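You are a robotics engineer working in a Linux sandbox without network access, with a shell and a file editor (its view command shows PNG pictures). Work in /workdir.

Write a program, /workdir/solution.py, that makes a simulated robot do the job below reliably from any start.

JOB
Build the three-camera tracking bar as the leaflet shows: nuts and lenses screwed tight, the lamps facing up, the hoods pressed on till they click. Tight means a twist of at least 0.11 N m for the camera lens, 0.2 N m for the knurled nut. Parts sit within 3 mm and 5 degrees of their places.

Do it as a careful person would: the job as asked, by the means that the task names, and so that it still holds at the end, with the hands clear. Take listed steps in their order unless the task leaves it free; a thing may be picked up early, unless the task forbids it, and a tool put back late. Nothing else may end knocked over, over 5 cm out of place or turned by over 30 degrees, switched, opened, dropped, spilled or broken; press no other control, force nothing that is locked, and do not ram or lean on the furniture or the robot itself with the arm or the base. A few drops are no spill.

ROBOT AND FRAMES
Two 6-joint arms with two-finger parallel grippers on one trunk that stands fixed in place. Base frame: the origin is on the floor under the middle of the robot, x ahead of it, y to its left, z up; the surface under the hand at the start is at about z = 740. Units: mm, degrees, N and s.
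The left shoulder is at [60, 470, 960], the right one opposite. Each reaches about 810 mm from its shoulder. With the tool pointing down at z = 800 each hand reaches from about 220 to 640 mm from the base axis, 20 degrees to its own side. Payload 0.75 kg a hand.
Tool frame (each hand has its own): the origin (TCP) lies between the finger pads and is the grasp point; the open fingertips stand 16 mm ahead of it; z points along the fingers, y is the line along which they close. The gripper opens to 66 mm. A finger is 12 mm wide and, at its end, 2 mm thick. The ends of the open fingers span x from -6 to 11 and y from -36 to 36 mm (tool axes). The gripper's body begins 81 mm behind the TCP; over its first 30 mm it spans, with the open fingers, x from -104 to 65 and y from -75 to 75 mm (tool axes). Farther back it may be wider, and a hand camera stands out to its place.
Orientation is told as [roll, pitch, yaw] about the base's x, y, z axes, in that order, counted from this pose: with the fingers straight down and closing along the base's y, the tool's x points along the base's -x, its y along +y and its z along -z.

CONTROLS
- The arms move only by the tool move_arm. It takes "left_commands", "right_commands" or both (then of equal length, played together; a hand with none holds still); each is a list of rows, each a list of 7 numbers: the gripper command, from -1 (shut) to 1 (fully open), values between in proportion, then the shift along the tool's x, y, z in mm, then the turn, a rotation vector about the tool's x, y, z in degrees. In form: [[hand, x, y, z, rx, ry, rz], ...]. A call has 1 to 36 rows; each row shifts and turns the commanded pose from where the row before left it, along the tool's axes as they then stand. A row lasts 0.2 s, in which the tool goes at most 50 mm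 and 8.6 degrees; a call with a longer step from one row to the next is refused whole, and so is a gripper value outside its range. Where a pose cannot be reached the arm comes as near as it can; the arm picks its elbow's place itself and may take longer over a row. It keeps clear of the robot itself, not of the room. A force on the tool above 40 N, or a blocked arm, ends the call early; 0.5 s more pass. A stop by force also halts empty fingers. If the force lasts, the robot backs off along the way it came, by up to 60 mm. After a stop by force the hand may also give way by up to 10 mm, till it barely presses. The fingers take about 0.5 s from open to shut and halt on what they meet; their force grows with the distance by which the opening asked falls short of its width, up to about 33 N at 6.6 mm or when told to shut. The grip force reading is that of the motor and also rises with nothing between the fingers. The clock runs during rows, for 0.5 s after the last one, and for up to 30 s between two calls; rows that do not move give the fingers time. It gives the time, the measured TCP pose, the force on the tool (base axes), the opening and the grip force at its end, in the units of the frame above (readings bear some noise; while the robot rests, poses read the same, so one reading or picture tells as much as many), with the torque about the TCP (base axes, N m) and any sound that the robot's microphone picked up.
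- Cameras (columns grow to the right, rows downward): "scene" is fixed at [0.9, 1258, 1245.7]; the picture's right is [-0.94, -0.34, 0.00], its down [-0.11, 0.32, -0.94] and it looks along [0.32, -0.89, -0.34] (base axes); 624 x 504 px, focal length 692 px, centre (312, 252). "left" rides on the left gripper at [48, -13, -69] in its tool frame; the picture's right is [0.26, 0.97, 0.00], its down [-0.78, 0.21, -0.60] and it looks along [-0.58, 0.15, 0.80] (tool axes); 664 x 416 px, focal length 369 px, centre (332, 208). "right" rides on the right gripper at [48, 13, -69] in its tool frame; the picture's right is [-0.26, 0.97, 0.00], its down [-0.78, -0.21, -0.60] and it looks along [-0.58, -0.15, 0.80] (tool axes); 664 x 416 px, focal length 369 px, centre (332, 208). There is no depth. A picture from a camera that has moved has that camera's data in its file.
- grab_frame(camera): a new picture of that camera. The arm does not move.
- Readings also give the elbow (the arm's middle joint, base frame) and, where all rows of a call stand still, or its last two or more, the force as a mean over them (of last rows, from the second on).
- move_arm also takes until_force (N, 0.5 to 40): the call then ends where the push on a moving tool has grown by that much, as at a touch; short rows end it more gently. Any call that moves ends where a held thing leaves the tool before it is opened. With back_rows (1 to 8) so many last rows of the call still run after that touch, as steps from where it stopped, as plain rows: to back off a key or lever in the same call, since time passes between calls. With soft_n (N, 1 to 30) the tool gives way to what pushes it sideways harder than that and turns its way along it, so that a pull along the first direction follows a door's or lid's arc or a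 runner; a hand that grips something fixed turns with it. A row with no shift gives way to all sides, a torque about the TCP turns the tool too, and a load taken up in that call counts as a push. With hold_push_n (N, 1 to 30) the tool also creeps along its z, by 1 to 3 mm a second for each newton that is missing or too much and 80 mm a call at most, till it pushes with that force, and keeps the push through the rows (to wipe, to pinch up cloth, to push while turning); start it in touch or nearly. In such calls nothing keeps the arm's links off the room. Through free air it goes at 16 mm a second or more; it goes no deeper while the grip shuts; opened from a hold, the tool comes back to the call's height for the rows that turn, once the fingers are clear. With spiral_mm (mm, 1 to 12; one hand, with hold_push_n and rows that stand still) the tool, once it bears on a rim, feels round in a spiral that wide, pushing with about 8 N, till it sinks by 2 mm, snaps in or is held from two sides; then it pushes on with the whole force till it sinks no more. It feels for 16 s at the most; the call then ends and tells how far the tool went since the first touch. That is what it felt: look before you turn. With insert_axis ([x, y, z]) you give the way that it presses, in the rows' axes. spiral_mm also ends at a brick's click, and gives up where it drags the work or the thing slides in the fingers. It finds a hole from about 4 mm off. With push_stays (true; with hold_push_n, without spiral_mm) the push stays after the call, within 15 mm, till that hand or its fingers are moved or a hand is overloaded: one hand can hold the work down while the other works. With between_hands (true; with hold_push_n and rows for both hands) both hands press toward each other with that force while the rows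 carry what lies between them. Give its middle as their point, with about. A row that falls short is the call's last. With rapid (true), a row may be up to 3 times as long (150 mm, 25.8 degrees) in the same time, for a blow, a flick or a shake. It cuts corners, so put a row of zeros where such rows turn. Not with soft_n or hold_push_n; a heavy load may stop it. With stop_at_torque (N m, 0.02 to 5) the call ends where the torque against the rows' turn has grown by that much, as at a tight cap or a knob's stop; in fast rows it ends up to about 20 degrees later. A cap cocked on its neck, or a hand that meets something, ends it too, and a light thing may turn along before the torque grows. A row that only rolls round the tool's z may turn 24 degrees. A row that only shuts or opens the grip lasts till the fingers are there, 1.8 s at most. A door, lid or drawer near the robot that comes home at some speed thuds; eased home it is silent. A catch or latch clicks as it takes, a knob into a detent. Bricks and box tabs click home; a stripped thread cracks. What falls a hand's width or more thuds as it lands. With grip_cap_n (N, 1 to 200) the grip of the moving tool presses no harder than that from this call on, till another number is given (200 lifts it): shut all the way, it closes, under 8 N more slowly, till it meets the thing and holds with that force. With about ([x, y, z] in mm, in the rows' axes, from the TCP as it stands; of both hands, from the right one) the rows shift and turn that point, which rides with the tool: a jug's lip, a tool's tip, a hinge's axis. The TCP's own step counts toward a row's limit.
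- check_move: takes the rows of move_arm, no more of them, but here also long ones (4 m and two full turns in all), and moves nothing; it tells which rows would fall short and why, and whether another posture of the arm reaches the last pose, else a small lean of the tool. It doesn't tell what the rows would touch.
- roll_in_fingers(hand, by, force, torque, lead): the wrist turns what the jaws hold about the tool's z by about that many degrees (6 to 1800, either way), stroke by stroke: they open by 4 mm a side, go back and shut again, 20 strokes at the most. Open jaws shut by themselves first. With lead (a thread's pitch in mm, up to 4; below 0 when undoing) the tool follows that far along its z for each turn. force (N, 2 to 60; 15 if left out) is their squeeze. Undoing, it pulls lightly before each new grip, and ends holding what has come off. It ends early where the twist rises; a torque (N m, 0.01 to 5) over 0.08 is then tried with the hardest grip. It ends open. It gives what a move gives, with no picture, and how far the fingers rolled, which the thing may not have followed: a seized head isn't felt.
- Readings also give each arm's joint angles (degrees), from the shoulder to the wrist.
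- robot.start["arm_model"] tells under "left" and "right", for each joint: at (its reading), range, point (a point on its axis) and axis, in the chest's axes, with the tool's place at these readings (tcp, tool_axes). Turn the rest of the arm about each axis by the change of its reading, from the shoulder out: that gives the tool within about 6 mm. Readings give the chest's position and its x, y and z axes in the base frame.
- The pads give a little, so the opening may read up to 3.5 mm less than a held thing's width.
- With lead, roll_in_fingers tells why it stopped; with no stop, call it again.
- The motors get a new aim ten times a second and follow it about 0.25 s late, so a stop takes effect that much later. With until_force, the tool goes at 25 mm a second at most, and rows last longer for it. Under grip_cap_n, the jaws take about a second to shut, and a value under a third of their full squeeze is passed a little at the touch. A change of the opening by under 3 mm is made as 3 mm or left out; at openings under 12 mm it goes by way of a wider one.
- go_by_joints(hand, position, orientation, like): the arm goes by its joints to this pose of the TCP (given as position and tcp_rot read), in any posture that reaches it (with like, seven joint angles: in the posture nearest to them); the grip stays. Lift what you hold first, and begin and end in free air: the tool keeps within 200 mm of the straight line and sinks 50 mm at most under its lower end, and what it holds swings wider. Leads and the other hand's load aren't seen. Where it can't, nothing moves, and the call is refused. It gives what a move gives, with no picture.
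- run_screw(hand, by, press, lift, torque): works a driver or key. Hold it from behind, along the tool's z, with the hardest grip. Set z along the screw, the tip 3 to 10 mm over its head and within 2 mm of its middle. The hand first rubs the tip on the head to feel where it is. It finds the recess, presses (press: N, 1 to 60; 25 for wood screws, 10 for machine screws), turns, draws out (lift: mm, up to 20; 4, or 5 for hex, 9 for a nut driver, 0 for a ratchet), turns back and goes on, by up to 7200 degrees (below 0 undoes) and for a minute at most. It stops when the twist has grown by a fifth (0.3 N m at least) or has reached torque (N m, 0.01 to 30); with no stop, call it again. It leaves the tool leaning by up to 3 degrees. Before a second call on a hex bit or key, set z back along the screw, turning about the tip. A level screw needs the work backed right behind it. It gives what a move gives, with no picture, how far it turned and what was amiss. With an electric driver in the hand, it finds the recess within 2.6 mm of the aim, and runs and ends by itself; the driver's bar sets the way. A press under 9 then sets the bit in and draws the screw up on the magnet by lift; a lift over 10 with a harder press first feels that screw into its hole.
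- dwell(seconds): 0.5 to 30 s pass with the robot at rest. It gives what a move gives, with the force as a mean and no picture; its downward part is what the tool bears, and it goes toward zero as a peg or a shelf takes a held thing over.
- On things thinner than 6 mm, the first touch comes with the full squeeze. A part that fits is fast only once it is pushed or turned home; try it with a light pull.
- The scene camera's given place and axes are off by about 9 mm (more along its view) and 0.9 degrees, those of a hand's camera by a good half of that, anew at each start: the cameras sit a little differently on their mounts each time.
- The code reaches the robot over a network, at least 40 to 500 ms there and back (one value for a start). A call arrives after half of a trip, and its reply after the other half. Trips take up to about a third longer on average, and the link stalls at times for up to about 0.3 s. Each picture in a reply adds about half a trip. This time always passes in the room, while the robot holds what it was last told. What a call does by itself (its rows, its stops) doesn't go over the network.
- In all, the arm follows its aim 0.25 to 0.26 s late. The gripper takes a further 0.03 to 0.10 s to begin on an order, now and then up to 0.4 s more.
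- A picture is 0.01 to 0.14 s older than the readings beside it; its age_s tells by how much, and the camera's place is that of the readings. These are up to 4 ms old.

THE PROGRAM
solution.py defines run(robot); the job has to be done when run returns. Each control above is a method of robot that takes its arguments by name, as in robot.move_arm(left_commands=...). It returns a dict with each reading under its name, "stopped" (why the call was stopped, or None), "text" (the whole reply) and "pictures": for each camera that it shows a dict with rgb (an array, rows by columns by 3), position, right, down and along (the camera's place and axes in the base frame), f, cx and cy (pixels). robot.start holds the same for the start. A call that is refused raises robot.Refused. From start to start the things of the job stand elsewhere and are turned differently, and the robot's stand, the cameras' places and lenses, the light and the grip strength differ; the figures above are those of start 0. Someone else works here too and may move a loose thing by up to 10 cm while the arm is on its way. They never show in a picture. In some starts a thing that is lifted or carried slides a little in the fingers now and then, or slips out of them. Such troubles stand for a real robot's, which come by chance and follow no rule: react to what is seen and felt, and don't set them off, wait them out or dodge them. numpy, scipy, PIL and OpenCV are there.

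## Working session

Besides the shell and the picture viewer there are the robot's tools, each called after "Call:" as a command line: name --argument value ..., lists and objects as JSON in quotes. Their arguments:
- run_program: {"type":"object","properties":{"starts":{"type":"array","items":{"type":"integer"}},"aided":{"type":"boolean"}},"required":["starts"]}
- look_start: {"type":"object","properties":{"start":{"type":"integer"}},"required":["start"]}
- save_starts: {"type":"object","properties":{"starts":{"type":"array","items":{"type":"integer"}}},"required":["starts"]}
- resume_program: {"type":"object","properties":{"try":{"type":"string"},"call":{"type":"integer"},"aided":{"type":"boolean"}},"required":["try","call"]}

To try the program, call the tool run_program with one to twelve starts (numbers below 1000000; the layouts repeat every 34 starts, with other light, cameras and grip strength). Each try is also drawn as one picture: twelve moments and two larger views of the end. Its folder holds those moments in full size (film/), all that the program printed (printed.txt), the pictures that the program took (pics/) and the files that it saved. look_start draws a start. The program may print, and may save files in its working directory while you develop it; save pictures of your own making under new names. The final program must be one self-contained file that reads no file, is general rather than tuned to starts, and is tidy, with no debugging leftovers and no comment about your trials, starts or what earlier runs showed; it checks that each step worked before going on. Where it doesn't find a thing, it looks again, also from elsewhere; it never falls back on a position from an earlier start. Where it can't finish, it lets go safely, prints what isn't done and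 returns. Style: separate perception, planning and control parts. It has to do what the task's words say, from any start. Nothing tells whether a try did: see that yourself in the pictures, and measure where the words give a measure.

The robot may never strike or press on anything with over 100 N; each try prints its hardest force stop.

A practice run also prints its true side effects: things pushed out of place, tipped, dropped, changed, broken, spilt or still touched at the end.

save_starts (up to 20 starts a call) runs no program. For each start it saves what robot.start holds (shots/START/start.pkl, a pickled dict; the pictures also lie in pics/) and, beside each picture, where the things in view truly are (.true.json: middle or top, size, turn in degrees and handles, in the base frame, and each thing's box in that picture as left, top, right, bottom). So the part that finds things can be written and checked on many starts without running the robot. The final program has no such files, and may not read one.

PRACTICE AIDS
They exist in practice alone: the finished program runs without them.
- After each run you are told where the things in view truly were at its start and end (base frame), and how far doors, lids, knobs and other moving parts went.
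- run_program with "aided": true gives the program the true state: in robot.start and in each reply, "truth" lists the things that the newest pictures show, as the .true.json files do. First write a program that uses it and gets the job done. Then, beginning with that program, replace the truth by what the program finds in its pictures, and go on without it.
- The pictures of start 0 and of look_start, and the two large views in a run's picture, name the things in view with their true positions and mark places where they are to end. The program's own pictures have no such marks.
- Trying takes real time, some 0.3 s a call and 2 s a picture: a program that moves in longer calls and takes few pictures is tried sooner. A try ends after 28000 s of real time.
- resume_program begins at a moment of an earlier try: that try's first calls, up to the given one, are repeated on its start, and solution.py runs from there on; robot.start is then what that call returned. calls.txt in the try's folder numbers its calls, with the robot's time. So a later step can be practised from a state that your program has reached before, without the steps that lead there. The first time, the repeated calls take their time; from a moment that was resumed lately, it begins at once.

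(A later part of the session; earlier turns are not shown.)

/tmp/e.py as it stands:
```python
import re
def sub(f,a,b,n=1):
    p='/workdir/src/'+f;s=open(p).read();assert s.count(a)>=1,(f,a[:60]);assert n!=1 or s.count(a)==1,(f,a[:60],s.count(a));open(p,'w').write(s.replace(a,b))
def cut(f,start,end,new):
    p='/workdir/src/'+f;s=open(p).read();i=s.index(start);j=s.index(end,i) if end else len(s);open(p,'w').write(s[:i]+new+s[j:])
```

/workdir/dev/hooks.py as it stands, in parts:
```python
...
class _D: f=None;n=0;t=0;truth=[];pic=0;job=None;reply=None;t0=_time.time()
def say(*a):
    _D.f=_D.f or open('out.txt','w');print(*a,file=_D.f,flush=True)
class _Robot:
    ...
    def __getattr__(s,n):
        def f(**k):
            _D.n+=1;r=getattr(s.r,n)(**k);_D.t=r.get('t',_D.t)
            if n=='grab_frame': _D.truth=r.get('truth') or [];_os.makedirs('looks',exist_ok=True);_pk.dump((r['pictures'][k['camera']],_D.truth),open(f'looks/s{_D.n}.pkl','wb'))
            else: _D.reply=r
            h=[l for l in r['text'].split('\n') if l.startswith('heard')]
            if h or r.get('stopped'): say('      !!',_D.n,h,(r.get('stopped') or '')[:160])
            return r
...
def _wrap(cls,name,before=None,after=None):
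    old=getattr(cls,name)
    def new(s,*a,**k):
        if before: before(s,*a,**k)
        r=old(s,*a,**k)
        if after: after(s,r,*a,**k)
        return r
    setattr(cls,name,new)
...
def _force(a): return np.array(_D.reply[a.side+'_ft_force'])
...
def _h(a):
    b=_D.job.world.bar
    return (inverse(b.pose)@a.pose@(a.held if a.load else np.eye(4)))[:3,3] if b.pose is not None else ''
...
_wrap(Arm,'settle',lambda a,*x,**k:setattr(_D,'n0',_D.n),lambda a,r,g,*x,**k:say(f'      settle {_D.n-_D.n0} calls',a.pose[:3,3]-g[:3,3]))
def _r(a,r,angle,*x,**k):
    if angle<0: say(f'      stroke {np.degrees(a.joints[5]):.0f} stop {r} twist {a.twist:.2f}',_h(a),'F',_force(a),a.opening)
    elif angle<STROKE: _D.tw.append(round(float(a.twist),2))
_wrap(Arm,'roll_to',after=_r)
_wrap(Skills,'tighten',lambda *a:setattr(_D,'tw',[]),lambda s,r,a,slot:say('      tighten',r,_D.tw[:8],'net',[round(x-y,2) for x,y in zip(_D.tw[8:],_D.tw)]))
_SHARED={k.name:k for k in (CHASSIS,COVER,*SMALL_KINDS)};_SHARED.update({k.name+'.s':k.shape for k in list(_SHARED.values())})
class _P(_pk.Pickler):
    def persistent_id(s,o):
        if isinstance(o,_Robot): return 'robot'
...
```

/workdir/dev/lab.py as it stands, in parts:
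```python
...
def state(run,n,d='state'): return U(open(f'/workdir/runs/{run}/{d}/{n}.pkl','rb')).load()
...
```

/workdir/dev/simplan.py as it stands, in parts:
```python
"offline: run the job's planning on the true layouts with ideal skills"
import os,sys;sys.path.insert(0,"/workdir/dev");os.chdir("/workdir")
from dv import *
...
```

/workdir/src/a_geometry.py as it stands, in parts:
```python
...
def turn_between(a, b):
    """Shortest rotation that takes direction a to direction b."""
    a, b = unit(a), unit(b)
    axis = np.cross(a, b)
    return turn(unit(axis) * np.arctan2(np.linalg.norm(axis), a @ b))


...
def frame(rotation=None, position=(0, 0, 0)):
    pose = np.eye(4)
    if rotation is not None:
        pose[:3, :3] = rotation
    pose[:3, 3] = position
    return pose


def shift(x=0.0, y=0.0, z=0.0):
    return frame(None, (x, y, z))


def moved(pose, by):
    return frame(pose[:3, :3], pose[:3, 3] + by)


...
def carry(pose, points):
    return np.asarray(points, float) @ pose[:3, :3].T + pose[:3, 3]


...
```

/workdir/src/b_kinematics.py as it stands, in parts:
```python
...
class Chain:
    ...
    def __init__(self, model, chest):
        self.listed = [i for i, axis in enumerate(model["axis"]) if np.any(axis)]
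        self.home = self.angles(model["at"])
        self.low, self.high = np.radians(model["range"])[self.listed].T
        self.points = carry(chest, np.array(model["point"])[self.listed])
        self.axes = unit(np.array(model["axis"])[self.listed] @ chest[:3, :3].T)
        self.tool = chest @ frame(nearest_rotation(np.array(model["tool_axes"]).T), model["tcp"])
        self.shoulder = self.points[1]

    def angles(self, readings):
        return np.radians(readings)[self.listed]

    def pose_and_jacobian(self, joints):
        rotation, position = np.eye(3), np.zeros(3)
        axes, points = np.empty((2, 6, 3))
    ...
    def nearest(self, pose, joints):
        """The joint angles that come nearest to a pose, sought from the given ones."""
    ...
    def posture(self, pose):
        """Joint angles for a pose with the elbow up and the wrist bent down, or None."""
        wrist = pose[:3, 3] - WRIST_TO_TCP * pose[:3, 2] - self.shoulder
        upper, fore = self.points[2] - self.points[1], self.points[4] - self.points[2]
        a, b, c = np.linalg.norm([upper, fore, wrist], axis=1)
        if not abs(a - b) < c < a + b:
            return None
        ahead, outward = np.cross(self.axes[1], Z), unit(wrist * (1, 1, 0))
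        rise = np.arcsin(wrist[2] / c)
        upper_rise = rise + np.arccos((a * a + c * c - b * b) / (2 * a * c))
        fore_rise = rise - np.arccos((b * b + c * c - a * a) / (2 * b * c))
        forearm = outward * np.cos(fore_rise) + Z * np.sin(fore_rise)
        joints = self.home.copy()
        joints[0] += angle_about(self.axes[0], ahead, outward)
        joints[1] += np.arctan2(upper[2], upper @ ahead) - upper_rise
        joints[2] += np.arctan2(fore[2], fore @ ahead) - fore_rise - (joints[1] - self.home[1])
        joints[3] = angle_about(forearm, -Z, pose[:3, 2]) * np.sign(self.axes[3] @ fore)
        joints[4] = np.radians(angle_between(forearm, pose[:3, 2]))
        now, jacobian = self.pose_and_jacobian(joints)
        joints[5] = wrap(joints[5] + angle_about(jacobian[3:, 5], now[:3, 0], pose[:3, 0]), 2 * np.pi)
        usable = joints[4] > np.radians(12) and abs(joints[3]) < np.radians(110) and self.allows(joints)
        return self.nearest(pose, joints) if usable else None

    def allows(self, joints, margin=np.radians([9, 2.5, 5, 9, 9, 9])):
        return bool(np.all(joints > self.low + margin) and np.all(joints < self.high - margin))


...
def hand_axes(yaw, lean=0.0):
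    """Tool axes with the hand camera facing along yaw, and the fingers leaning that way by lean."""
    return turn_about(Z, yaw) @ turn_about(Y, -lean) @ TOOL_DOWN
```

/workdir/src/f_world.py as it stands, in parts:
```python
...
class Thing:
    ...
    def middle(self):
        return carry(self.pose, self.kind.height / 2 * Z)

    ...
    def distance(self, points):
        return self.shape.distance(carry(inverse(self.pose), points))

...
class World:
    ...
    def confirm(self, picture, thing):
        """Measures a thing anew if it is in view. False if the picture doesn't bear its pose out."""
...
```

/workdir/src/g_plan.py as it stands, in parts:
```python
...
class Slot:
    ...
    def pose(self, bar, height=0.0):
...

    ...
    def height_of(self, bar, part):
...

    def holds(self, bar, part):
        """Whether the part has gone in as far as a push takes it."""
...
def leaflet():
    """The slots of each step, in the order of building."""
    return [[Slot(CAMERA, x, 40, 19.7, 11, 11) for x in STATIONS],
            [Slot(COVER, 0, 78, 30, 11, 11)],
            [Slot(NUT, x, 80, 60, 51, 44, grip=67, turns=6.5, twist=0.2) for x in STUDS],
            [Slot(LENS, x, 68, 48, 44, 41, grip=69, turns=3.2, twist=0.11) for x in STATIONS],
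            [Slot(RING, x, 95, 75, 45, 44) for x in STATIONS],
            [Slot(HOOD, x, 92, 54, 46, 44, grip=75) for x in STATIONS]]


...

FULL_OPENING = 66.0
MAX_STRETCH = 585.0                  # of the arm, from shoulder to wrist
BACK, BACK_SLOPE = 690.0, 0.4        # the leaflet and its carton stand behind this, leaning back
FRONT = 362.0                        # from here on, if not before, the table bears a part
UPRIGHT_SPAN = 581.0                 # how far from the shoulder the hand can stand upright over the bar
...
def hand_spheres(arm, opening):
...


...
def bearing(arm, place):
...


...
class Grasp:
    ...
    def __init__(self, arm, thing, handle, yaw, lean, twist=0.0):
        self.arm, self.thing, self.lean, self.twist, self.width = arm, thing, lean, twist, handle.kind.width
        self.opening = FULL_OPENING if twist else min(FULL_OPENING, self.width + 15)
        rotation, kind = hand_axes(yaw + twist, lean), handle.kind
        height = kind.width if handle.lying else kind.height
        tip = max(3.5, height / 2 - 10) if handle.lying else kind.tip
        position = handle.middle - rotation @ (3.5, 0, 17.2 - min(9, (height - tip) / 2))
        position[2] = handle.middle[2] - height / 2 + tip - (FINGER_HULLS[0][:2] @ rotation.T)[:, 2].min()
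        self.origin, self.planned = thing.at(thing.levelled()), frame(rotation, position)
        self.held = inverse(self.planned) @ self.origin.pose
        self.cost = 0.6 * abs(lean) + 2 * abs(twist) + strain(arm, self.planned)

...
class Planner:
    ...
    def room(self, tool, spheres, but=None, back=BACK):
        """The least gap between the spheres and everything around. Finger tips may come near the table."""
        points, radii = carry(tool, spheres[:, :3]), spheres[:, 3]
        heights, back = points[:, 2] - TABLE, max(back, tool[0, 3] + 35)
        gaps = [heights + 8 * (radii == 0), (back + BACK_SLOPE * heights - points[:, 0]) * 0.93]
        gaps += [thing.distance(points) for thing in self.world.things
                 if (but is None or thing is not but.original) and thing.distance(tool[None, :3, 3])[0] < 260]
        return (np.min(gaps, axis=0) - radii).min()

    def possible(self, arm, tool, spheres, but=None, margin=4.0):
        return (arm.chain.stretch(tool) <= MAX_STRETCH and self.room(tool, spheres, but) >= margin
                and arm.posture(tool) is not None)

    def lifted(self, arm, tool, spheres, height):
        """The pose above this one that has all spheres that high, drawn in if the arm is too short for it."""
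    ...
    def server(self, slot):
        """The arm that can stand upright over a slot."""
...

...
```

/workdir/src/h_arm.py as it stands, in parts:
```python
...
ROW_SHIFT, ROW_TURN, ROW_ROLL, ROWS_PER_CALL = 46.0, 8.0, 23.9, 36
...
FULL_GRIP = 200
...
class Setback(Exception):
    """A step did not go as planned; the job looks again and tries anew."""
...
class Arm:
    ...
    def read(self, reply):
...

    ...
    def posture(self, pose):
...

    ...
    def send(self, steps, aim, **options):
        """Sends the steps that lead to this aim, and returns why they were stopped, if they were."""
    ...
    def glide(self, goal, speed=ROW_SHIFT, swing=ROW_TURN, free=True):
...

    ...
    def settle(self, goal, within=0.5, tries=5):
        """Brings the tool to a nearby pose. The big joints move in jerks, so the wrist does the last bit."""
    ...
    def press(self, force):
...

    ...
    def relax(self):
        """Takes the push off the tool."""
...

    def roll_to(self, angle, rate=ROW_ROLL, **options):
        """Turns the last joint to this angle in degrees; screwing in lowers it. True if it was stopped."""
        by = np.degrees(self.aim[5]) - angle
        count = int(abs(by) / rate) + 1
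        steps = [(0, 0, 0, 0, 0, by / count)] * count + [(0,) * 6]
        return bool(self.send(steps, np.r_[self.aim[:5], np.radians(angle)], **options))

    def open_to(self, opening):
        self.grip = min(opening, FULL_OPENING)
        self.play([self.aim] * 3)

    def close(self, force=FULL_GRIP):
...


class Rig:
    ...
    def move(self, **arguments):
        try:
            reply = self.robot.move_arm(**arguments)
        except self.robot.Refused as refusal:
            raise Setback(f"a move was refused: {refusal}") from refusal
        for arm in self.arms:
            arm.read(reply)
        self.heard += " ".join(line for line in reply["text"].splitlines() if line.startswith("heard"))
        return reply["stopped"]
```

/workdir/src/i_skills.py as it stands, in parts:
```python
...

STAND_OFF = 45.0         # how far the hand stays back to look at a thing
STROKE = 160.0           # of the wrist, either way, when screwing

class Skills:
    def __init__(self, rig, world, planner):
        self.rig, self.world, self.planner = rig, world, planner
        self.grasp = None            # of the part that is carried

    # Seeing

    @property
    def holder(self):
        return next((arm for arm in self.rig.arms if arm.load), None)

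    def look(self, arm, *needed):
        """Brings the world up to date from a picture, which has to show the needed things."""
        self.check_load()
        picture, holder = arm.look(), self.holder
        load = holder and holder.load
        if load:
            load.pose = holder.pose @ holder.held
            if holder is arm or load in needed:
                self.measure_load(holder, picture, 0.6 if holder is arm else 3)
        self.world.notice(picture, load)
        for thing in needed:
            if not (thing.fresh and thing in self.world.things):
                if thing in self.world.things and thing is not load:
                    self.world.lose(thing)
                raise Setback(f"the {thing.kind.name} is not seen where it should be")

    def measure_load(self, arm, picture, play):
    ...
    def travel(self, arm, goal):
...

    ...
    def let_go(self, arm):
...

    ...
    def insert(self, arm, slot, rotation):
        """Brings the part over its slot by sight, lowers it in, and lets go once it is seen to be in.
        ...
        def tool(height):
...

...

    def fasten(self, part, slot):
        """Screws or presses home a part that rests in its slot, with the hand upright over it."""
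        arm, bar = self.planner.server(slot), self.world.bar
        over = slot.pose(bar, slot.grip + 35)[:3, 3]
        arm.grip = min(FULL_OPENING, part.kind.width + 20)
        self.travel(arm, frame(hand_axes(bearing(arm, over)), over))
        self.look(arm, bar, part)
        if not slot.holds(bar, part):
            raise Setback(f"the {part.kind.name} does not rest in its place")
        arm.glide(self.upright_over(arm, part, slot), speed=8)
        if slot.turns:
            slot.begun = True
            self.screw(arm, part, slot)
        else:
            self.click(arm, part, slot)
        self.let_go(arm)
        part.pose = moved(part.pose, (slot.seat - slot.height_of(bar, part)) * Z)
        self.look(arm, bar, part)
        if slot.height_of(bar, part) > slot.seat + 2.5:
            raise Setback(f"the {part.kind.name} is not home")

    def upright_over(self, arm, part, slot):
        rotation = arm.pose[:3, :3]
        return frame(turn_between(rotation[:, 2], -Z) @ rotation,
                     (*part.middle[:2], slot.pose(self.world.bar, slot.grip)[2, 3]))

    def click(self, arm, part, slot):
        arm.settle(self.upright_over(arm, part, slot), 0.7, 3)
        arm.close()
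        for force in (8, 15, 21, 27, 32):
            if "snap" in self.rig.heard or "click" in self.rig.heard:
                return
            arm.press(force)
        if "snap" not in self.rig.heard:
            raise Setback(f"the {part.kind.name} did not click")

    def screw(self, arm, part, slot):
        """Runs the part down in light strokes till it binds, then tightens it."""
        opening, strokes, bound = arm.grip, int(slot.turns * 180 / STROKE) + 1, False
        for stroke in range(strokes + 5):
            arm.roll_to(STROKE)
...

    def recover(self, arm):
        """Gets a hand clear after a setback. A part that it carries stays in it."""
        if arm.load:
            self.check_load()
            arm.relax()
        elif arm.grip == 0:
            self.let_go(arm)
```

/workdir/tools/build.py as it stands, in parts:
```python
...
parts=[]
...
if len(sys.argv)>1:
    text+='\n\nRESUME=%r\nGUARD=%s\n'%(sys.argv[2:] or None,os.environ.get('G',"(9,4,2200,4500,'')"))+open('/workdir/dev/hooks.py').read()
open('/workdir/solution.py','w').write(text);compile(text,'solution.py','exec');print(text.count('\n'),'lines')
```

View /workdir/view/m.png

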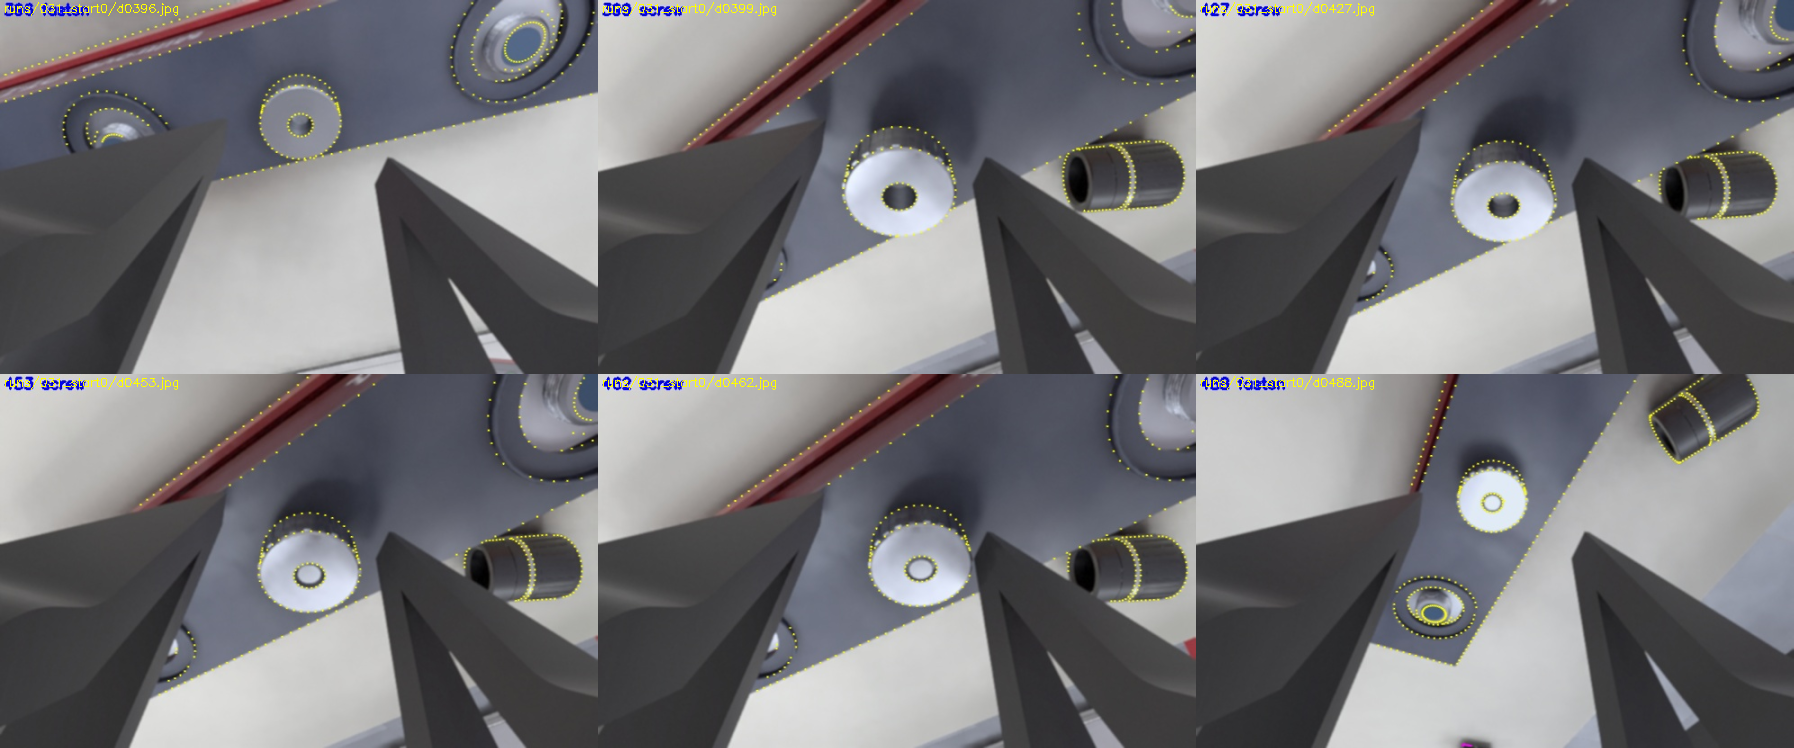

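```bash
cd /workdir && cat > dev/k1.py <<'E'
from lab import *
job=state('031_start0',488);arm=job.rig.arms[0]
sp=hand_spheres(arm,45)
cases=[((760,-20,45),294),((760,0,45),291),((790,0,45),278),((820,0,45),265),((760,0,30),271),((760,0,0),229),((760,-90,0),234),((760,-150,0),228),((760,-150,-30),319),((760,0,-30),190),((760,150,-30),316),((760,90,45),248),((760,-90,45),248),((812,-20,45),282)]
for front,top in [(165,830),(170,830),(175,830),(170,850),(180,820),(160,870)]:
    box=Box((2*front,2000),0,top);out=[]
    for (z,yaw,lean),x0 in cases:
        for x in range(450,100,-1):
            t=frame(hand_axes(yaw,lean),(x,40,z))
            if (box.distance(carry(t,sp[:,:3]))-sp[:,3]).min()<0: break
        out.append(x-x0)
    print(front,top,out)
E
cd dev && python k1.py
```

```text
165 830 [26, 27, 24, 8, 12, 10, -15, -19, 17, -6, 20, -5, -5, 13]
170 830 [31, 32, 29, 13, 17, 15, -10, -14, 22, -1, 25, 0, 0, 18]
175 830 [36, 37, 34, 18, 22, 20, -5, -9, 27, 4, 30, 5, 5, 23]
170 850 [40, 51, 32, 20, 22, 15, 14, 70, 22, 12, 25, 0, 0, 38]
180 820 [41, 29, 17, 20, 14, 22, 0, -4, 32, 6, 35, 10, 10, 6]
160 870 [47, 60, 46, 35, 21, 5, 4, 60, 12, 2, 15, -10, -10, 33]
```

```bash
cd /workdir
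cat > /tmp/p.py <<'E'
import sys;sys.path.insert(0,'/workdir/dev')
from e import *
sub('b_kinematics.py','''        usable = joints[4] > np.radians(12) and abs(joints[3]) < np.radians(110) and self.allows(joints)
        return self.nearest(pose, joints) if usable else None''','''        usable = fore_rise > np.radians(-78) and joints[4] > np.radians(12) and abs(joints[3]) < np.radians(110)
        return self.nearest(pose, joints) if usable and self.allows(joints) else None''')
sub('g_plan.py','''FRONT = 362.0 ''','''TRUNK = Box((364, 1400), 0, 820)     # the robot keeps its hands out of this
STAND_OFF = 45.0                     # how far the hand stays back to look at a thing
FRONT = 362.0 ''')
sub('i_skills.py','''STAND_OFF = 45.0         # how far the hand stays back to look at a thing
''','')
sub('g_plan.py','''(back + BACK_SLOPE * heights - points[:, 0]) * 0.93]''','''(back + BACK_SLOPE * heights - points[:, 0]) * 0.93, TRUNK.distance(points)]''')
sub('g_plan.py','''                and arm.posture(tool) is not None)

    def lifted''','''                and all(arm.posture(tool @ shift(z=-back)) is not None for back in (0, STAND_OFF)))

    def lifted''')
sub('h_arm.py','''        return reply["stopped"]''','''        return reply["stopped"] or next((name for name in reply if "out of reach" in name), None)''')
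cut('h_arm.py','    def roll_to(','    def open_to','''    @property
    def roll(self):
        """The last joint's angle in degrees, counted the way that screws in."""
        return self.chain.handedness * np.degrees(self.joints[5])

    def roll_to(self, angle, rate=ROW_ROLL, **options):
        """Turns the last joint to this roll. True if it was stopped."""
        by = angle - self.chain.handedness * np.degrees(self.aim[5])
        count = int(abs(by) / rate) + 1
        steps = [(0, 0, 0, 0, 0, by / count)] * count + [(0,) * 6]
        return bool(self.send(steps, np.r_[self.aim[:5], self.chain.handedness * np.radians(angle)], **options))

''')
sub('b_kinematics.py','''        self.shoulder = self.points[1]
''','''        self.shoulder = self.points[1]

    @property
    def handedness(self):
        """1 if the last joint's angle grows as the tool rolls about its z, else -1."""
        return np.sign(self.axes[5] @ self.tool[:3, 2])
''')
sub('g_plan.py','grip=67, turns','grip=66, turns')
cut('i_skills.py','    def fasten(','    def recover','''    def fasten(self, part, slot):
        """Screws or presses home a part that rests in its slot, with the hand upright over it."""
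        arm, bar = self.planner.server(slot), self.world.bar
        over = slot.pose(bar, slot.grip + 35)[:3, 3]
        arm.grip = min(FULL_OPENING, part.kind.width + 20)
        self.travel(arm, frame(hand_axes(bearing(arm, over)), over))
        self.look(arm, bar, part)
        if not slot.holds(bar, part):
            raise Setback(f"the {part.kind.name} does not rest in its place")
        arm.glide(self.upright_over(arm, part, slot, 0 if slot.turns else PAD_MIDDLE), speed=8)
        if slot.turns:
            slot.begun = True
            self.screw(arm, part, slot)
        else:
            self.click(arm, part, slot)
        self.let_go(arm)
        part.pose = moved(part.pose, (slot.seat - slot.height_of(bar, part)) * Z)
        self.look(arm, bar, part)
        if slot.height_of(bar, part) > slot.seat + 2.5:
            raise Setback(f"the {part.kind.name} is not home")

    def upright_over(self, arm, part, slot, pad):
        """The tool's pose, upright and rolled as it is now, with the part's axis at that x between the pads."""
        rotation = turn_between(arm.pose[:3, 2], -Z) @ arm.pose[:3, :3]
        return frame(rotation, (*part.middle[:2], TABLE + slot.grip)) @ shift(x=-pad)

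    def grip_upright(self, arm, part, slot, pad, force):
        """Closes the fingers on a part in its slot."""
        arm.settle(self.upright_over(arm, part, slot, pad), 0.8, 3)
        arm.close(force)
        if abs(arm.opening - part.kind.width + 1) > 3:
            raise Setback(f"the fingers did not close on the {part.kind.name} as they should")

    def click(self, arm, part, slot):
        self.grip_upright(arm, part, slot, PAD_MIDDLE, FULL_GRIP)
        for force in (8, 15, 21, 27, 32):
            if "snap" in self.rig.heard or "click" in self.rig.heard:
                return
            arm.press(force)
        if "snap" not in self.rig.heard:
            raise Setback(f"the {part.kind.name} did not click")

    def screw(self, arm, part, slot):
        """Runs the part down in light strokes till it binds, then tightens it.

        The wrist's own friction changes with its angle, so the tightening is first gone through with the hand open.
        """
        opening, strokes, friction, bound = arm.grip, int(slot.turns * 180 / STROKE) + 1, None, False
        for stroke in range(2 * strokes + 5):
            arm.roll_to(-STROKE)
            if bound and friction is None:
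                friction = np.array(list(self.twists(arm)))
                arm.roll_to(-STROKE)
            if bound or stroke % 3 == 0:
                if not (self.world.confirm(arm.look(), part) and part.fresh):
                    raise Setback(f"the {part.kind.name} is not seen on the bar")
            self.grip_upright(arm, part, slot, *((PAD_MIDDLE, FULL_GRIP) if bound else (1.5, 20)))
            arm.press(3)
            if bound:
                twist = self.tighten(arm, slot, friction)
                if twist > 1.2 * slot.twist:
                    return
                bound = twist > 0.5 * slot.twist + 0.03
            else:
                bound = arm.roll_to(STROKE, 16, stop_at_torque=0.12) or stroke >= strokes
            arm.relax()
            arm.open_to(opening)
        raise Setback(f"the {part.kind.name} does not get tight")

    def twists(self, arm):
        """Rolls on from the start of a stroke in small steps, and gives the twist after each."""
        for angle in range(4, 37, 4):
            if arm.roll_to(angle - STROKE):
                return
            yield arm.twist

    def tighten(self, arm, slot, friction):
        """Turns on till the twist is well over what is asked or the grip gives. Returns the twist reached."""
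        width, twists = arm.opening, [0.0, 0.0, 0.0]
        for twist, idle in zip(self.twists(arm), friction):
            twists.append(twist - idle)
            if np.mean(twists[-3:]) > 1.4 * slot.twist + 0.04 or arm.opening < width - 2:
                break
        return np.convolve(twists, np.ones(3) / 3, "valid").max()

''')
sub('i_skills.py','''STROKE = 160.0 ''','''STROKE = 160.0 ''')
sub('g_plan.py','''FULL_OPENING = 66.0
''','''FULL_OPENING = 66.0
PAD_MIDDLE = 3.5                     # along the tool's x
''')
sub('g_plan.py','rotation @ (3.5, 0,','rotation @ (PAD_MIDDLE, 0,')
p='/workdir/dev/hooks.py';s=open(p).read()
a=s.index('def _r(a,r,angle');b=s.index('_SHARED=')
s=s[:a]+'''def _r(a,r,angle,*x,**k):
    if angle>0: say(f'      stroke {a.roll:.0f} stop {r} twist {a.twist:.2f}',_h(a),'F',_force(a),a.opening)
    elif angle>-STROKE: _D.tw.append((round(float(a.twist),2),a.opening))
_D.tw=[]
_wrap(Arm,'roll_to',after=_r)
_wrap(Skills,'tighten',lambda *a:setattr(_D,'tw',[]),lambda s,r,a,slot,fr:say(f'      tighten {r:.2f} idle',np.array2string(fr,precision=2),'net',[round(x[0]-y,2) for x,y in zip(_D.tw,fr.tolist())],[x[1] for x in _D.tw],_h(a)))
_wrap(Arm,'close',lambda a,*x:setattr(_D,'h',_h(a)),lambda a,r,*x:x and say('      close',_D.h,'->',_h(a),a.opening))
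'''+s[b:]
s=s.replace("if h or r.get('stopped'): say('      !!',_D.n,h,(r.get('stopped') or '')[:160])","h+=[l[:200] for l in r['text'].split('\\n') if 'out of reach' in l]\n            if h or r.get('stopped'): say('      !!',_D.n,h,(r.get('stopped') or '')[:100])")
open(p,'w').write(s)
E
python /tmp/p.py && cat dev/simplan.py | head -60
```

```text
"offline: run the job's planning on the true layouts with ideal skills"
import os,sys;sys.path.insert(0,"/workdir/dev");os.chdir("/workdir")
from dv import *
from j_job import *
from layouts import things
KINDS={'chassis':CHASSIS,'cover':COVER,'camera':CAMERA,'nut':NUT,'lens':LENS,'ring':RING,'hood':HOOD}
class FakeRobot:
    def __init__(s,n): s.start=pickle.load(open(f'shots/{n}/start.pkl','rb'))
class Fake:
    def __init__(s,job): s.j=job;s.w=job.world;s.log=[];s.grasp=None;s.holder=None
    def make(s,m):
        s.grasp=g=m.grasp
        if m.drags: s.drag(g,m.tool@g.held)
        elif m.slot: s.insert(g.arm,m.slot,m.tool[:3,:3])
        else: s.put_down(g.arm,m.tool)
    def tag(s,g): return f'{g.thing.kind.name[-4:]}{g.arm.side[0].upper()}{g.lean}'+(f't{g.twist}' if g.twist else '')
    def insert(s,arm,slot,R):
        g=s.grasp;g.thing.pose=slot.tool(s.w.bar,g.held,R,slot.landing)@g.held;s.log.append('I:'+s.tag(g))
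    def put_down(s,arm,tool):
        g=s.grasp;p=g.thing;a=p.middle;ly=p.lying;p.pose=tool@g.held;p.pose=p.kind.resting(p.middle,heading(p.pose[:3,2]),90) if p.lying else p.kind.resting(p.middle,heading(p.levelled()[:3,0]),180*(p.tilt>90))
        s.log.append(('R:' if ly and not p.lying else 'S:')+s.tag(g)+f'({a[0]:.0f},{a[1]:.0f}>{p.middle[0]:.0f},{p.middle[1]:.0f})')
    def drag(s,g,end): g.thing.pose=end;s.log.append('D:'+s.tag(g)+f'>{end[0,3]:.0f},{end[1,3]:.0f}')
    def fasten(s,part,slot):
        a=s.j.planner.server(slot);o=slot.pose(s.w.bar,slot.grip+35)[:3,3];assert a.chain.stretch(frame(hand_axes(0),o))<592
def make(n):
    job=Job(FakeRobot(n));job.skills=Fake(job);w=job.world
    for t in things(n):
        k=KINDS.get(t['name'].split()[-1])
        if k is CHASSIS: w.bar.pose=truepose(t)
        elif k: w.add(Thing(k,truepose(t)),None)
    job.views_left=0;job.search=lambda:setattr(job,'views_left',0)
    return job
if __name__=='__main__':
    for n in map(int,sys.argv[1:]):
        job=make(n);t0=time.time();res='ok'
        import signal
        def alarm(*a): raise KeyboardInterrupt('time')
        signal.signal(signal.SIGALRM,alarm);signal.alarm(25)
        try: job.build()
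        except (Stuck,KeyboardInterrupt,TypeError) as e: res='STUCK '+str(e)
        signal.alarm(0);L=job.skills.log
        if res!='ok': print('   left',[(p.kind.name[-4:],*p.middle[:2].round().tolist(),round(heading(p.pose[:3,2 if p.lying else 0]))) for p in job.world.parts],'nx',job.world.nearest_x)
        print(n,res,len(L),f'{time.time()-t0:.0f}s',[k.name for k in job.world.missing()],' '.join(L[:30]) if os.environ.get('V') or res!='ok' else ''.join(l[0] for l in L),flush=True)
```

```bash
cd /workdir && (python dev/simplan.py $(seq 0 2 33) > /tmp/a.txt & python dev/simplan.py $(seq 1 2 33) > /tmp/b.txt; wait; cat /tmp/a.txt /tmp/b.txt | cut -c1-400)
```

```text
0 ok 25 2s [] IISIIIISRISRIRISISISIISII
2 ok 25 3s [] DSIISIDIISIRIRIRISIIISIII
4 ok 22 3s [] SDIIIIIIRIRIRISIIISIII
6 ok 25 3s [] DSIIIDIIIRISRIRISIIISISII
8 ok 23 3s [] DIIIDIISISRIRIRISIIIIII
10 ok 24 4s [] DIIIDISIISRIRIRISIIISIII
12 ok 23 3s [] SIIIDIIIRIRISRISIIISIII
14 ok 27 4s [] SSSRSSDIIIDIIIRIIRISIIISIII
16 ok 25 5s [] SIIISDIIISRIRIRISIISISIII
18 ok 28 4s [] SDSIIIDIIIRISRIDDSRISIIISIII
20 ok 23 3s [] DIIIDIIISRISRIRISIIIIII
22 ok 21 3s [] IIIDIIIRIRIRISIIISIII
24 ok 27 5s [] SSRDIIIDIIIISRIRISISIISISII
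26 ok 27 4s [] SRDSIISIDIIIRIISRISIIISIISI
28 ok 23 4s [] SDIIIDIIIRIRIRISIIISIII
30 ok 25 3s [] DSIIIDIIIRISRISRISIIIIISI
32 ok 23 3s [] DSIIIDIIIRIRIRIIIISIISI
1 ok 22 2s [] SIISIDIIIRIRIRIIIISIII
3 ok 23 3s [] RDIIIDIISISRIIRIIIISIII
5 ok 28 5s [] SSDIIIDIIISRIRIDDSRISIIISIII
7 ok 22 3s [] DSIIIDIIIRIRIRIIIISIII
9 ok 22 3s [] SDISIIDIIIRIRIRIIIIIII
   left [('ring', 318.0, -94.0, -27), ('ring', 384.0, -413.0, 55), ('ring', 402.0, -229.0, -129), ('lens', 608.0, 289.0, -132), ('hood', 607.0, -427.0, 132), ('lens', 453.0, 369.0, -149), ('hood', 558.0, -326.0, -112), ('lens', 688.0, 326.0, -85), ('hood', 296.0, -347.0, 130)] nx 296.0
11 STUCK no nut is found 6 1s ['nut'] S:meraL0(307,171>296,20) I:meraR0 I:meraL0 I:meraL0 D:overR10>515,-40 I:overR30
13 ok 22 3s [] DSIIIDIIIRIRIRISIIIIII
15 ok 25 3s [] DSIISIDIIISRIRIRISIIISIII
17 ok 23 2s [] DIIIIIIRIRIDSRISIIISIII
19 ok 27 6s [] SSRSSDSIIIDIIIRIIRIIIISIISI
21 ok 23 3s [] SSDIIIDIIIRIRIRIIIISIII
23 ok 28 5s [] SSDSIIIDISIIRIRISRISIIISIISI
25 ok 22 3s [] RDIIIDIIIRIISRISIIIIII
27 ok 25 4s [] SSDIIIDIIIRIRISRISIIISIII
29 ok 23 3s [] IISIDIIIRISRIRISIIIIISI
31 ok 27 3s [] SSDSIISIDIIIRIRISRISIIISIII
   left [('ring', 425.0, -483.0, -25), ('ring', 555.0, -526.0, -44), ('ring', 343.0, -306.0, 121), ('lens', 507.0, 370.0, -101), ('hood', 527.0, -361.0, -69), ('lens', 425.0, 192.0, 20), ('hood', 727.0, -287.0, 74), ('lens', 363.0, 209.0, 77), ('hood', 696.0, -409.0, 36)] nx 323.0
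33 STUCK no nut is found 11 2s ['nut'] S:meraL0(379,111>428,320) D:ssisR0>437,-120 S:meraL0(428,320>323,0) I:meraR0 S:meraL0(363,380>323,0) I:meraL0 S:meraL30(639,295>323,0) I:meraR0 D:overL20>527,-40 I:overR30 I:nutR0
```

```bash
cd /workdir && rm -f STOP && G="(10,4,3000,5400,'')" python tools/build.py dev
```

```text
2379 lines
```

Call:
run_program --starts '[0,3,12,22,7,17]' --aided true

```text
start 0: the program ran to its end; ended at 882 s after 441 calls; force stops 0; side effects: none; picture: runs/033_start0/film.png
truly, at the start (base frame, mm): tracker chassis middle [424.0, 107.0, 770.0], turned -91.0 degrees; tracker cover middle [542.0, 121.0, 758.0], turned 87.0 degrees; tracker camera middle [404.0, 374.0, 758.0], turned -39.0 degrees; lamp ring middle [590.0, -131.0, 745.0], turned 26.0 degrees; tracker camera middle [615.0, 406.0, 758.0], turned -26.0 degrees; lamp ring middle [282.0, -210.0, 745.0], turned 139.0 degrees; tracker camera middle [643.0, 161.0, 758.0], turned 141.0 degrees; lamp ring middle [421.0, -179.0, 745.0], turned -154.0 degrees; camera lens middle [515.0, 410.0, 754.0], turned -10.0 degrees; lens hood middle [327.0, -50.0, 758.0], turned 59.0 degrees; camera lens middle [327.0, 534.0, 754.0], turned 178.0 degrees; lens hood middle [522.0, -312.0, 758.0], turned 26.0 degrees; camera lens middle [324.0, 156.0, 754.0], turned -124.0 degrees; lens hood middle [385.0, -335.0, 758.0], turned -90.0 degrees; knurled nut middle [299.0, 31.0, 748.0], turned 46.0 degrees; knurled nut middle [341.0, 329.0, 748.0], turned -160.0 degrees
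truly, at the end (base frame, mm): tracker chassis middle [422.0, 109.0, 770.0], turned -91.0 degrees; tracker cover middle [423.0, 109.0, 769.0], turned 89.0 degrees; tracker camera middle [420.0, -51.0, 769.0], turned -91.0 degrees; lamp ring middle [590.0, -131.0, 745.0], turned 26.0 degrees; tracker camera middle [424.0, 269.0, 769.0], turned 89.0 degrees; lamp ring middle [282.0, -210.0, 745.0], turned 139.0 degrees; tracker camera middle [423.0, 109.0, 769.0], turned 179.0 degrees; lamp ring middle [421.0, -179.0, 745.0], turned -154.0 degrees; camera lens middle [515.0, 410.0, 754.0], turned -10.0 degrees; lens hood middle [327.0, -50.0, 758.0], turned 59.0 degrees; camera lens middle [327.0, 534.0, 754.0], turned 178.0 degrees; lens hood middle [522.0, -312.0, 758.0], turned 26.0 degrees; camera lens middle [420.0, -51.0, 801.0], turned 16.0 degrees; lens hood middle [385.0, -335.0, 758.0], turned -90.0 degrees; knurled nut middle [423.0, 189.0, 792.0], turned 70.0 degrees; knurled nut middle [422.0, 29.0, 792.0], turned -151.0 degrees
Trying anew: the camera is not seen where it should be.
Trying anew: the lens is not seen where it should be.
Trying anew: the lens is not seen where it should be.
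Trying anew: the lens is not seen where it should be.
Trying anew: the lens is not seen where it should be.
dev abort

start 3: the program ran to its end; ended at 2076 s after 1014 calls; force stops 0; side effects: none; picture: runs/033_start3/film.png
truly, at the start (base frame, mm): tracker chassis middle [459.0, 32.0, 770.0], turned -91.0 degrees; tracker cover middle [551.0, 30.0, 758.0], turned -89.0 degrees; tracker camera middle [576.0, 362.0, 758.0], turned 145.0 degrees; lamp ring middle [346.0, -263.0, 745.0], turned 83.0 degrees; tracker camera middle [311.0, 25.0, 758.0], turned -66.0 degrees; lamp ring middle [345.0, -193.0, 745.0], turned 98.0 degrees; tracker camera middle [288.0, 318.0, 758.0], turned 86.0 degrees; lamp ring middle [364.0, -93.0, 745.0], turned -179.0 degrees; camera lens middle [377.0, 114.0, 754.0], turned 42.0 degrees; lens hood middle [463.0, -399.0, 758.0], turned -76.0 degrees; camera lens middle [441.0, 455.0, 754.0], turned 14.0 degrees; lens hood middle [569.0, -392.0, 758.0], turned 172.0 degrees; camera lens middle [354.0, 219.0, 754.0], turned 151.0 degrees; lens hood middle [343.0, -373.0, 758.0], turned 11.0 degrees; knurled nut middle [295.0, 208.0, 748.0], turned 159.0 degrees; knurled nut middle [653.0, -161.0, 748.0], turned 45.0 degrees
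truly, at the end (base frame, mm): tracker chassis middle [432.0, 39.0, 770.0], turned -90.0 degrees; tracker cover middle [432.0, 38.0, 769.0], turned -90.0 degrees; tracker camera middle [431.0, 38.0, 769.0], turned -180.0 degrees; lamp ring middle [431.0, 38.0, 789.0], turned 76.0 degrees; camera lens middle [432.0, -122.0, 798.0], turned 7.0 degrees; lens hood middle [432.0, 38.0, 802.0], turned -38.0 degrees; lens hood middle [431.0, -122.0, 802.0], turned 166.0 degrees; camera lens middle [431.0, 38.0, 798.0], turned 125.0 degrees; lens hood middle [432.0, 198.0, 802.0], turned 118.0 degrees; knurled nut middle [432.0, 119.0, 792.0], turned 131.0 degrees; knurled nut middle [432.0, -41.0, 792.0], turned -23.0 degrees
Trying anew: the lens is not seen where it should be.
Trying anew: the lens is not seen where it should be.
The tracking bar is built.

start 12: the program ran to its end; ended at 1132 s after 619 calls; force stops 0; side effects: none; picture: runs/033_start12/film.png
truly, at the start (base frame, mm): tracker chassis middle [430.0, -50.0, 770.0], turned -90.0 degrees; tracker cover middle [557.0, 4.0, 758.0], turned 89.0 degrees; tracker camera middle [590.0, 343.0, 758.0], turned 137.0 degrees; lamp ring middle [326.0, -355.0, 745.0], turned 40.0 degrees; tracker camera middle [394.0, 274.0, 758.0], turned -159.0 degrees; lamp ring middle [279.0, -164.0, 745.0], turned 111.0 degrees; tracker camera middle [339.0, 400.0, 758.0], turned -107.0 degrees; lamp ring middle [569.0, -457.0, 745.0], turned 91.0 degrees; camera lens middle [309.0, 316.0, 754.0], turned 141.0 degrees; lens hood middle [295.0, -456.0, 758.0], turned 102.0 degrees; camera lens middle [466.0, 222.0, 754.0], turned -76.0 degrees; lens hood middle [494.0, -498.0, 758.0],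 turned 9.0 degrees; camera lens middle [322.0, 24.0, 754.0], turned -22.0 degrees; lens hood middle [455.0, -353.0, 758.0], turned 156.0 degrees; knurled nut middle [289.0, 128.0, 748.0], turned 22.0 degrees; knurled nut middle [309.0, -90.0, 748.0], turned 4.0 degrees
truly, at the end (base frame, mm): tracker chassis middle [429.0, -47.0, 770.0], turned -90.0 degrees; tracker cover middle [430.0, -46.0, 769.0], turned 90.0 degrees; tracker camera middle [428.0, 113.0, 769.0], turned -180.0 degrees; lamp ring middle [326.0, -355.0, 745.0], turned 40.0 degrees; lamp ring middle [279.0, -164.0, 745.0], turned 111.0 degrees; tracker camera middle [429.0, -47.0, 769.0], turned -180.0 degrees; lamp ring middle [569.0, -457.0, 745.0], turned 91.0 degrees; camera lens middle [309.0, 316.0, 754.0], turned 141.0 degrees; lens hood middle [295.0, -456.0, 758.0], turned 102.0 degrees; camera lens middle [429.0, -47.0, 801.0], turned 41.0 degrees; lens hood middle [494.0, -498.0, 758.0], turned 9.0 degrees; camera lens middle [429.0, -207.0, 798.0], turned -164.0 degrees; lens hood middle [455.0, -353.0, 758.0], turned 156.0 degrees; knurled nut middle [428.0, 33.0, 792.0], turned 62.0 degrees; knurled nut middle [429.0, -127.0, 792.0], turned -85.0 degrees; tracker leaflet middle [728.0, -53.0, 873.0], turned -83.0 degrees
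Trying anew: the lens is not seen where it should be.
Trying anew: the lens is not seen where it should be.
Trying anew: the lens is not seen where it should be.
Trying anew: the lens is not seen where it should be.
Trying anew: the lens is not seen where it should be.
dev abort

start 22: the program ran to its end; ended at 2744 s after 1157 calls; force stops 1, the hardest at 40 N; side effects: none; picture: runs/033_start22/film.png
truly, at the start (base frame, mm): tracker chassis middle [430.0, -50.0, 770.0], turned -90.0 degrees; tracker cover middle [560.0, -12.0, 758.0], turned -105.0 degrees; tracker camera middle [348.0, 65.0, 758.0], turned -12.0 degrees; lamp ring middle [620.0, -380.0, 745.0], turned -147.0 degrees; tracker camera middle [567.0, 353.0, 758.0], turned -119.0 degrees; lamp ring middle [531.0, -286.0, 745.0], turned -92.0 degrees; tracker camera middle [312.0, 299.0, 758.0], turned -178.0 degrees; lamp ring middle [502.0, -535.0, 745.0], turned -36.0 degrees; camera lens middle [402.0, 402.0, 754.0], turned 96.0 degrees; lens hood middle [309.0, -336.0, 758.0], turned 20.0 degrees; camera lens middle [347.0, 159.0, 754.0], turned -127.0 degrees; lens hood middle [310.0, -147.0, 758.0], turned 110.0 degrees; camera lens middle [388.0, 348.0, 754.0], turned -24.0 degrees; lens hood middle [501.0, -448.0, 758.0], turned -77.0 degrees; knurled nut middle [266.0, 8.0, 748.0], turned 50.0 degrees; knurled nut middle [403.0, -335.0, 748.0], turned -163.0 degrees
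truly, at the end (base frame, mm): tracker chassis middle [427.0, -50.0, 770.0], turned -90.0 degrees; tracker cover middle [427.0, -49.0, 769.0], turned -90.0 degrees; lamp ring middle [427.0, -50.0, 789.0], turned -150.0 degrees; tracker camera middle [425.0, 111.0, 769.0], turned -90.0 degrees; lamp ring middle [426.0, 111.0, 789.0], turned 0.0 degrees; lamp ring middle [428.0, -210.0, 789.0], turned -25.0 degrees; camera lens middle [425.0, 111.0, 798.0], turned 121.0 degrees; lens hood middle [428.0, -209.0, 802.0], turned -11.0 degrees; camera lens middle [428.0, -210.0, 798.0], turned 14.0 degrees; lens hood middle [426.0, 111.0, 802.0], turned -169.0 degrees; camera lens middle [427.0, -50.0, 798.0], turned -4.0 degrees; lens hood middle [427.0, -49.0, 802.0], turned -80.0 degrees; knurled nut middle [426.0, 30.0, 792.0], turned 88.0 degrees; knurled nut middle [427.0, -130.0, 792.0], turned 151.0 degrees
Trying anew: the lens is not seen where it should be.
Trying anew: the lens is not seen where it should be.
Trying anew: the lens is not seen where it should be.
Trying anew: the lens is not seen where it should be.
Trying anew: the lens is not home.
Trying anew: stopped in row 1 (right hand): the force on the tool passed its limit at 40 N (the readings are from after the stop); the commanded pose is now the measured one.
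Trying anew: the lamp ring does not go in.
The tracking bar is built.

start 7: the program ran to its end; ended at 1006 s after 508 calls; force stops 0; side effects: none; picture: runs/033_start7/film.png
truly, at the start (base frame, mm): tracker chassis middle [446.0, 2.0, 770.0], turned -89.0 degrees; tracker cover middle [580.0, -20.0, 758.0], turned -80.0 degrees; tracker camera middle [432.0, 291.0, 758.0], turned -6.0 degrees; lamp ring middle [375.0, -279.0, 745.0], turned 67.0 degrees; tracker camera middle [493.0, 358.0, 758.0], turned 99.0 degrees; lamp ring middle [362.0, 16.0, 745.0], turned 179.0 degrees; tracker camera middle [351.0, 168.0, 758.0], turned -111.0 degrees; lamp ring middle [332.0, -397.0, 745.0], turned 57.0 degrees; camera lens middle [564.0, 411.0, 754.0], turned 148.0 degrees; lens hood middle [527.0, -347.0, 758.0], turned 97.0 degrees; camera lens middle [535.0, 266.0, 754.0], turned 143.0 degrees; lens hood middle [620.0, -296.0, 758.0], turned 141.0 degrees; camera lens middle [346.0, 318.0, 754.0], turned -21.0 degrees; lens hood middle [323.0, -483.0, 758.0], turned -109.0 degrees; knurled nut middle [295.0, -12.0, 748.0], turned 74.0 degrees; knurled nut middle [361.0, -195.0, 748.0], turned 151.0 degrees
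truly, at the end (base frame, mm): tracker chassis middle [428.0, -40.0, 770.0], turned -89.0 degrees; tracker cover middle [427.0, -41.0, 769.0], turned -89.0 degrees; tracker camera middle [428.0, -40.0, 769.0], turned -90.0 degrees; lamp ring middle [375.0, -279.0, 745.0], turned 67.0 degrees; tracker camera middle [426.0, 120.0, 769.0], turned 91.0 degrees; lamp ring middle [362.0, 16.0, 745.0], turned 179.0 degrees; tracker camera middle [430.0, -200.0, 769.0], turned -179.0 degrees; lamp ring middle [332.0, -397.0, 745.0], turned 57.0 degrees; camera lens middle [564.0, 411.0, 754.0], turned 148.0 degrees; lens hood middle [527.0, -347.0, 758.0], turned 97.0 degrees; camera lens middle [535.0, 266.0, 754.0], turned 143.0 degrees; lens hood middle [620.0, -296.0, 758.0], turned 141.0 degrees; camera lens middle [426.0, 120.0, 801.0], turned 164.0 degrees; lens hood middle [323.0, -483.0, 758.0], turned -109.0 degrees; knurled nut middle [427.0, 40.0, 792.0], turned 99.0 degrees; knurled nut middle [429.0, -120.0, 792.0], turned 116.0 degrees
Trying anew: the lens is not seen where it should be.
Trying anew: the lens is not seen where it should be.
Trying anew: the lens is not seen where it should be.
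Trying anew: the lens is not seen where it should be.
dev abort

start 17: the program ran to its end; ended at 3377 s after 1902 calls; force stops 0; side effects: none; picture: runs/033_start17/film.png
truly, at the start (base frame, mm): tracker chassis middle [448.0, -53.0, 770.0], turned -98.0 degrees; tracker cover middle [586.0, -116.0, 758.0], turned -93.0 degrees; tracker camera middle [278.0, -50.0, 758.0], turned -13.0 degrees; lamp ring middle [299.0, -292.0, 745.0], turned 155.0 degrees; tracker camera middle [643.0, 351.0, 758.0], turned -5.0 degrees; lamp ring middle [514.0, -407.0, 745.0], turned 26.0 degrees; tracker camera middle [316.0, 36.0, 758.0], turned 151.0 degrees; lamp ring middle [413.0, -517.0, 745.0], turned -51.0 degrees; camera lens middle [326.0, 131.0, 754.0], turned 40.0 degrees; lens hood middle [394.0, -325.0, 758.0], turned -165.0 degrees; camera lens middle [686.0, 221.0, 754.0], turned -88.0 degrees; lens hood middle [322.0, -203.0, 758.0], turned -143.0 degrees; camera lens middle [602.0, 283.0, 754.0], turned -114.0 degrees; lens hood middle [347.0, -426.0, 758.0], turned 16.0 degrees; knurled nut middle [451.0, 299.0, 748.0], turned -169.0 degrees; knurled nut middle [343.0, -34.0, 748.0], turned 31.0 degrees
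truly, at the end (base frame, mm): tracker chassis middle [430.0, -39.0, 770.0], turned -92.0 degrees; tracker cover middle [430.0, -38.0, 769.0], turned -92.0 degrees; lamp ring middle [299.0, -292.0, 745.0], turned 155.0 degrees; tracker camera middle [430.0, -39.0, 769.0], turned -94.0 degrees; lamp ring middle [514.0, -407.0, 745.0], turned 26.0 degrees; tracker camera middle [436.0, 122.0, 769.0], turned 178.0 degrees; lamp ring middle [413.0, -517.0, 745.0], turned -51.0 degrees; camera lens middle [423.0, -199.0, 798.0], turned 1.0 degrees; lens hood middle [545.0, -317.0, 758.0], turned -171.0 degrees; camera lens middle [686.0, 221.0, 754.0], turned -88.0 degrees; lens hood middle [607.0, -416.0, 758.0], turned -174.0 degrees; camera lens middle [430.0, -39.0, 798.0], turned 22.0 degrees; lens hood middle [347.0, -426.0, 758.0], turned 16.0 degrees; knurled nut middle [433.0, 41.0, 792.0], turned -177.0 degrees; knurled nut middle [427.0, -119.0, 792.0], turned -43.0 degrees
Trying anew: the camera is not seen where it should be.
Trying anew: the lens is not seen where it should be.
Trying anew: the lens is not seen where it should be.
Giving up: too many tries.
Not fitted: lens, lamp ring, lamp ring, lamp ring, hood, hood, hood.
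```

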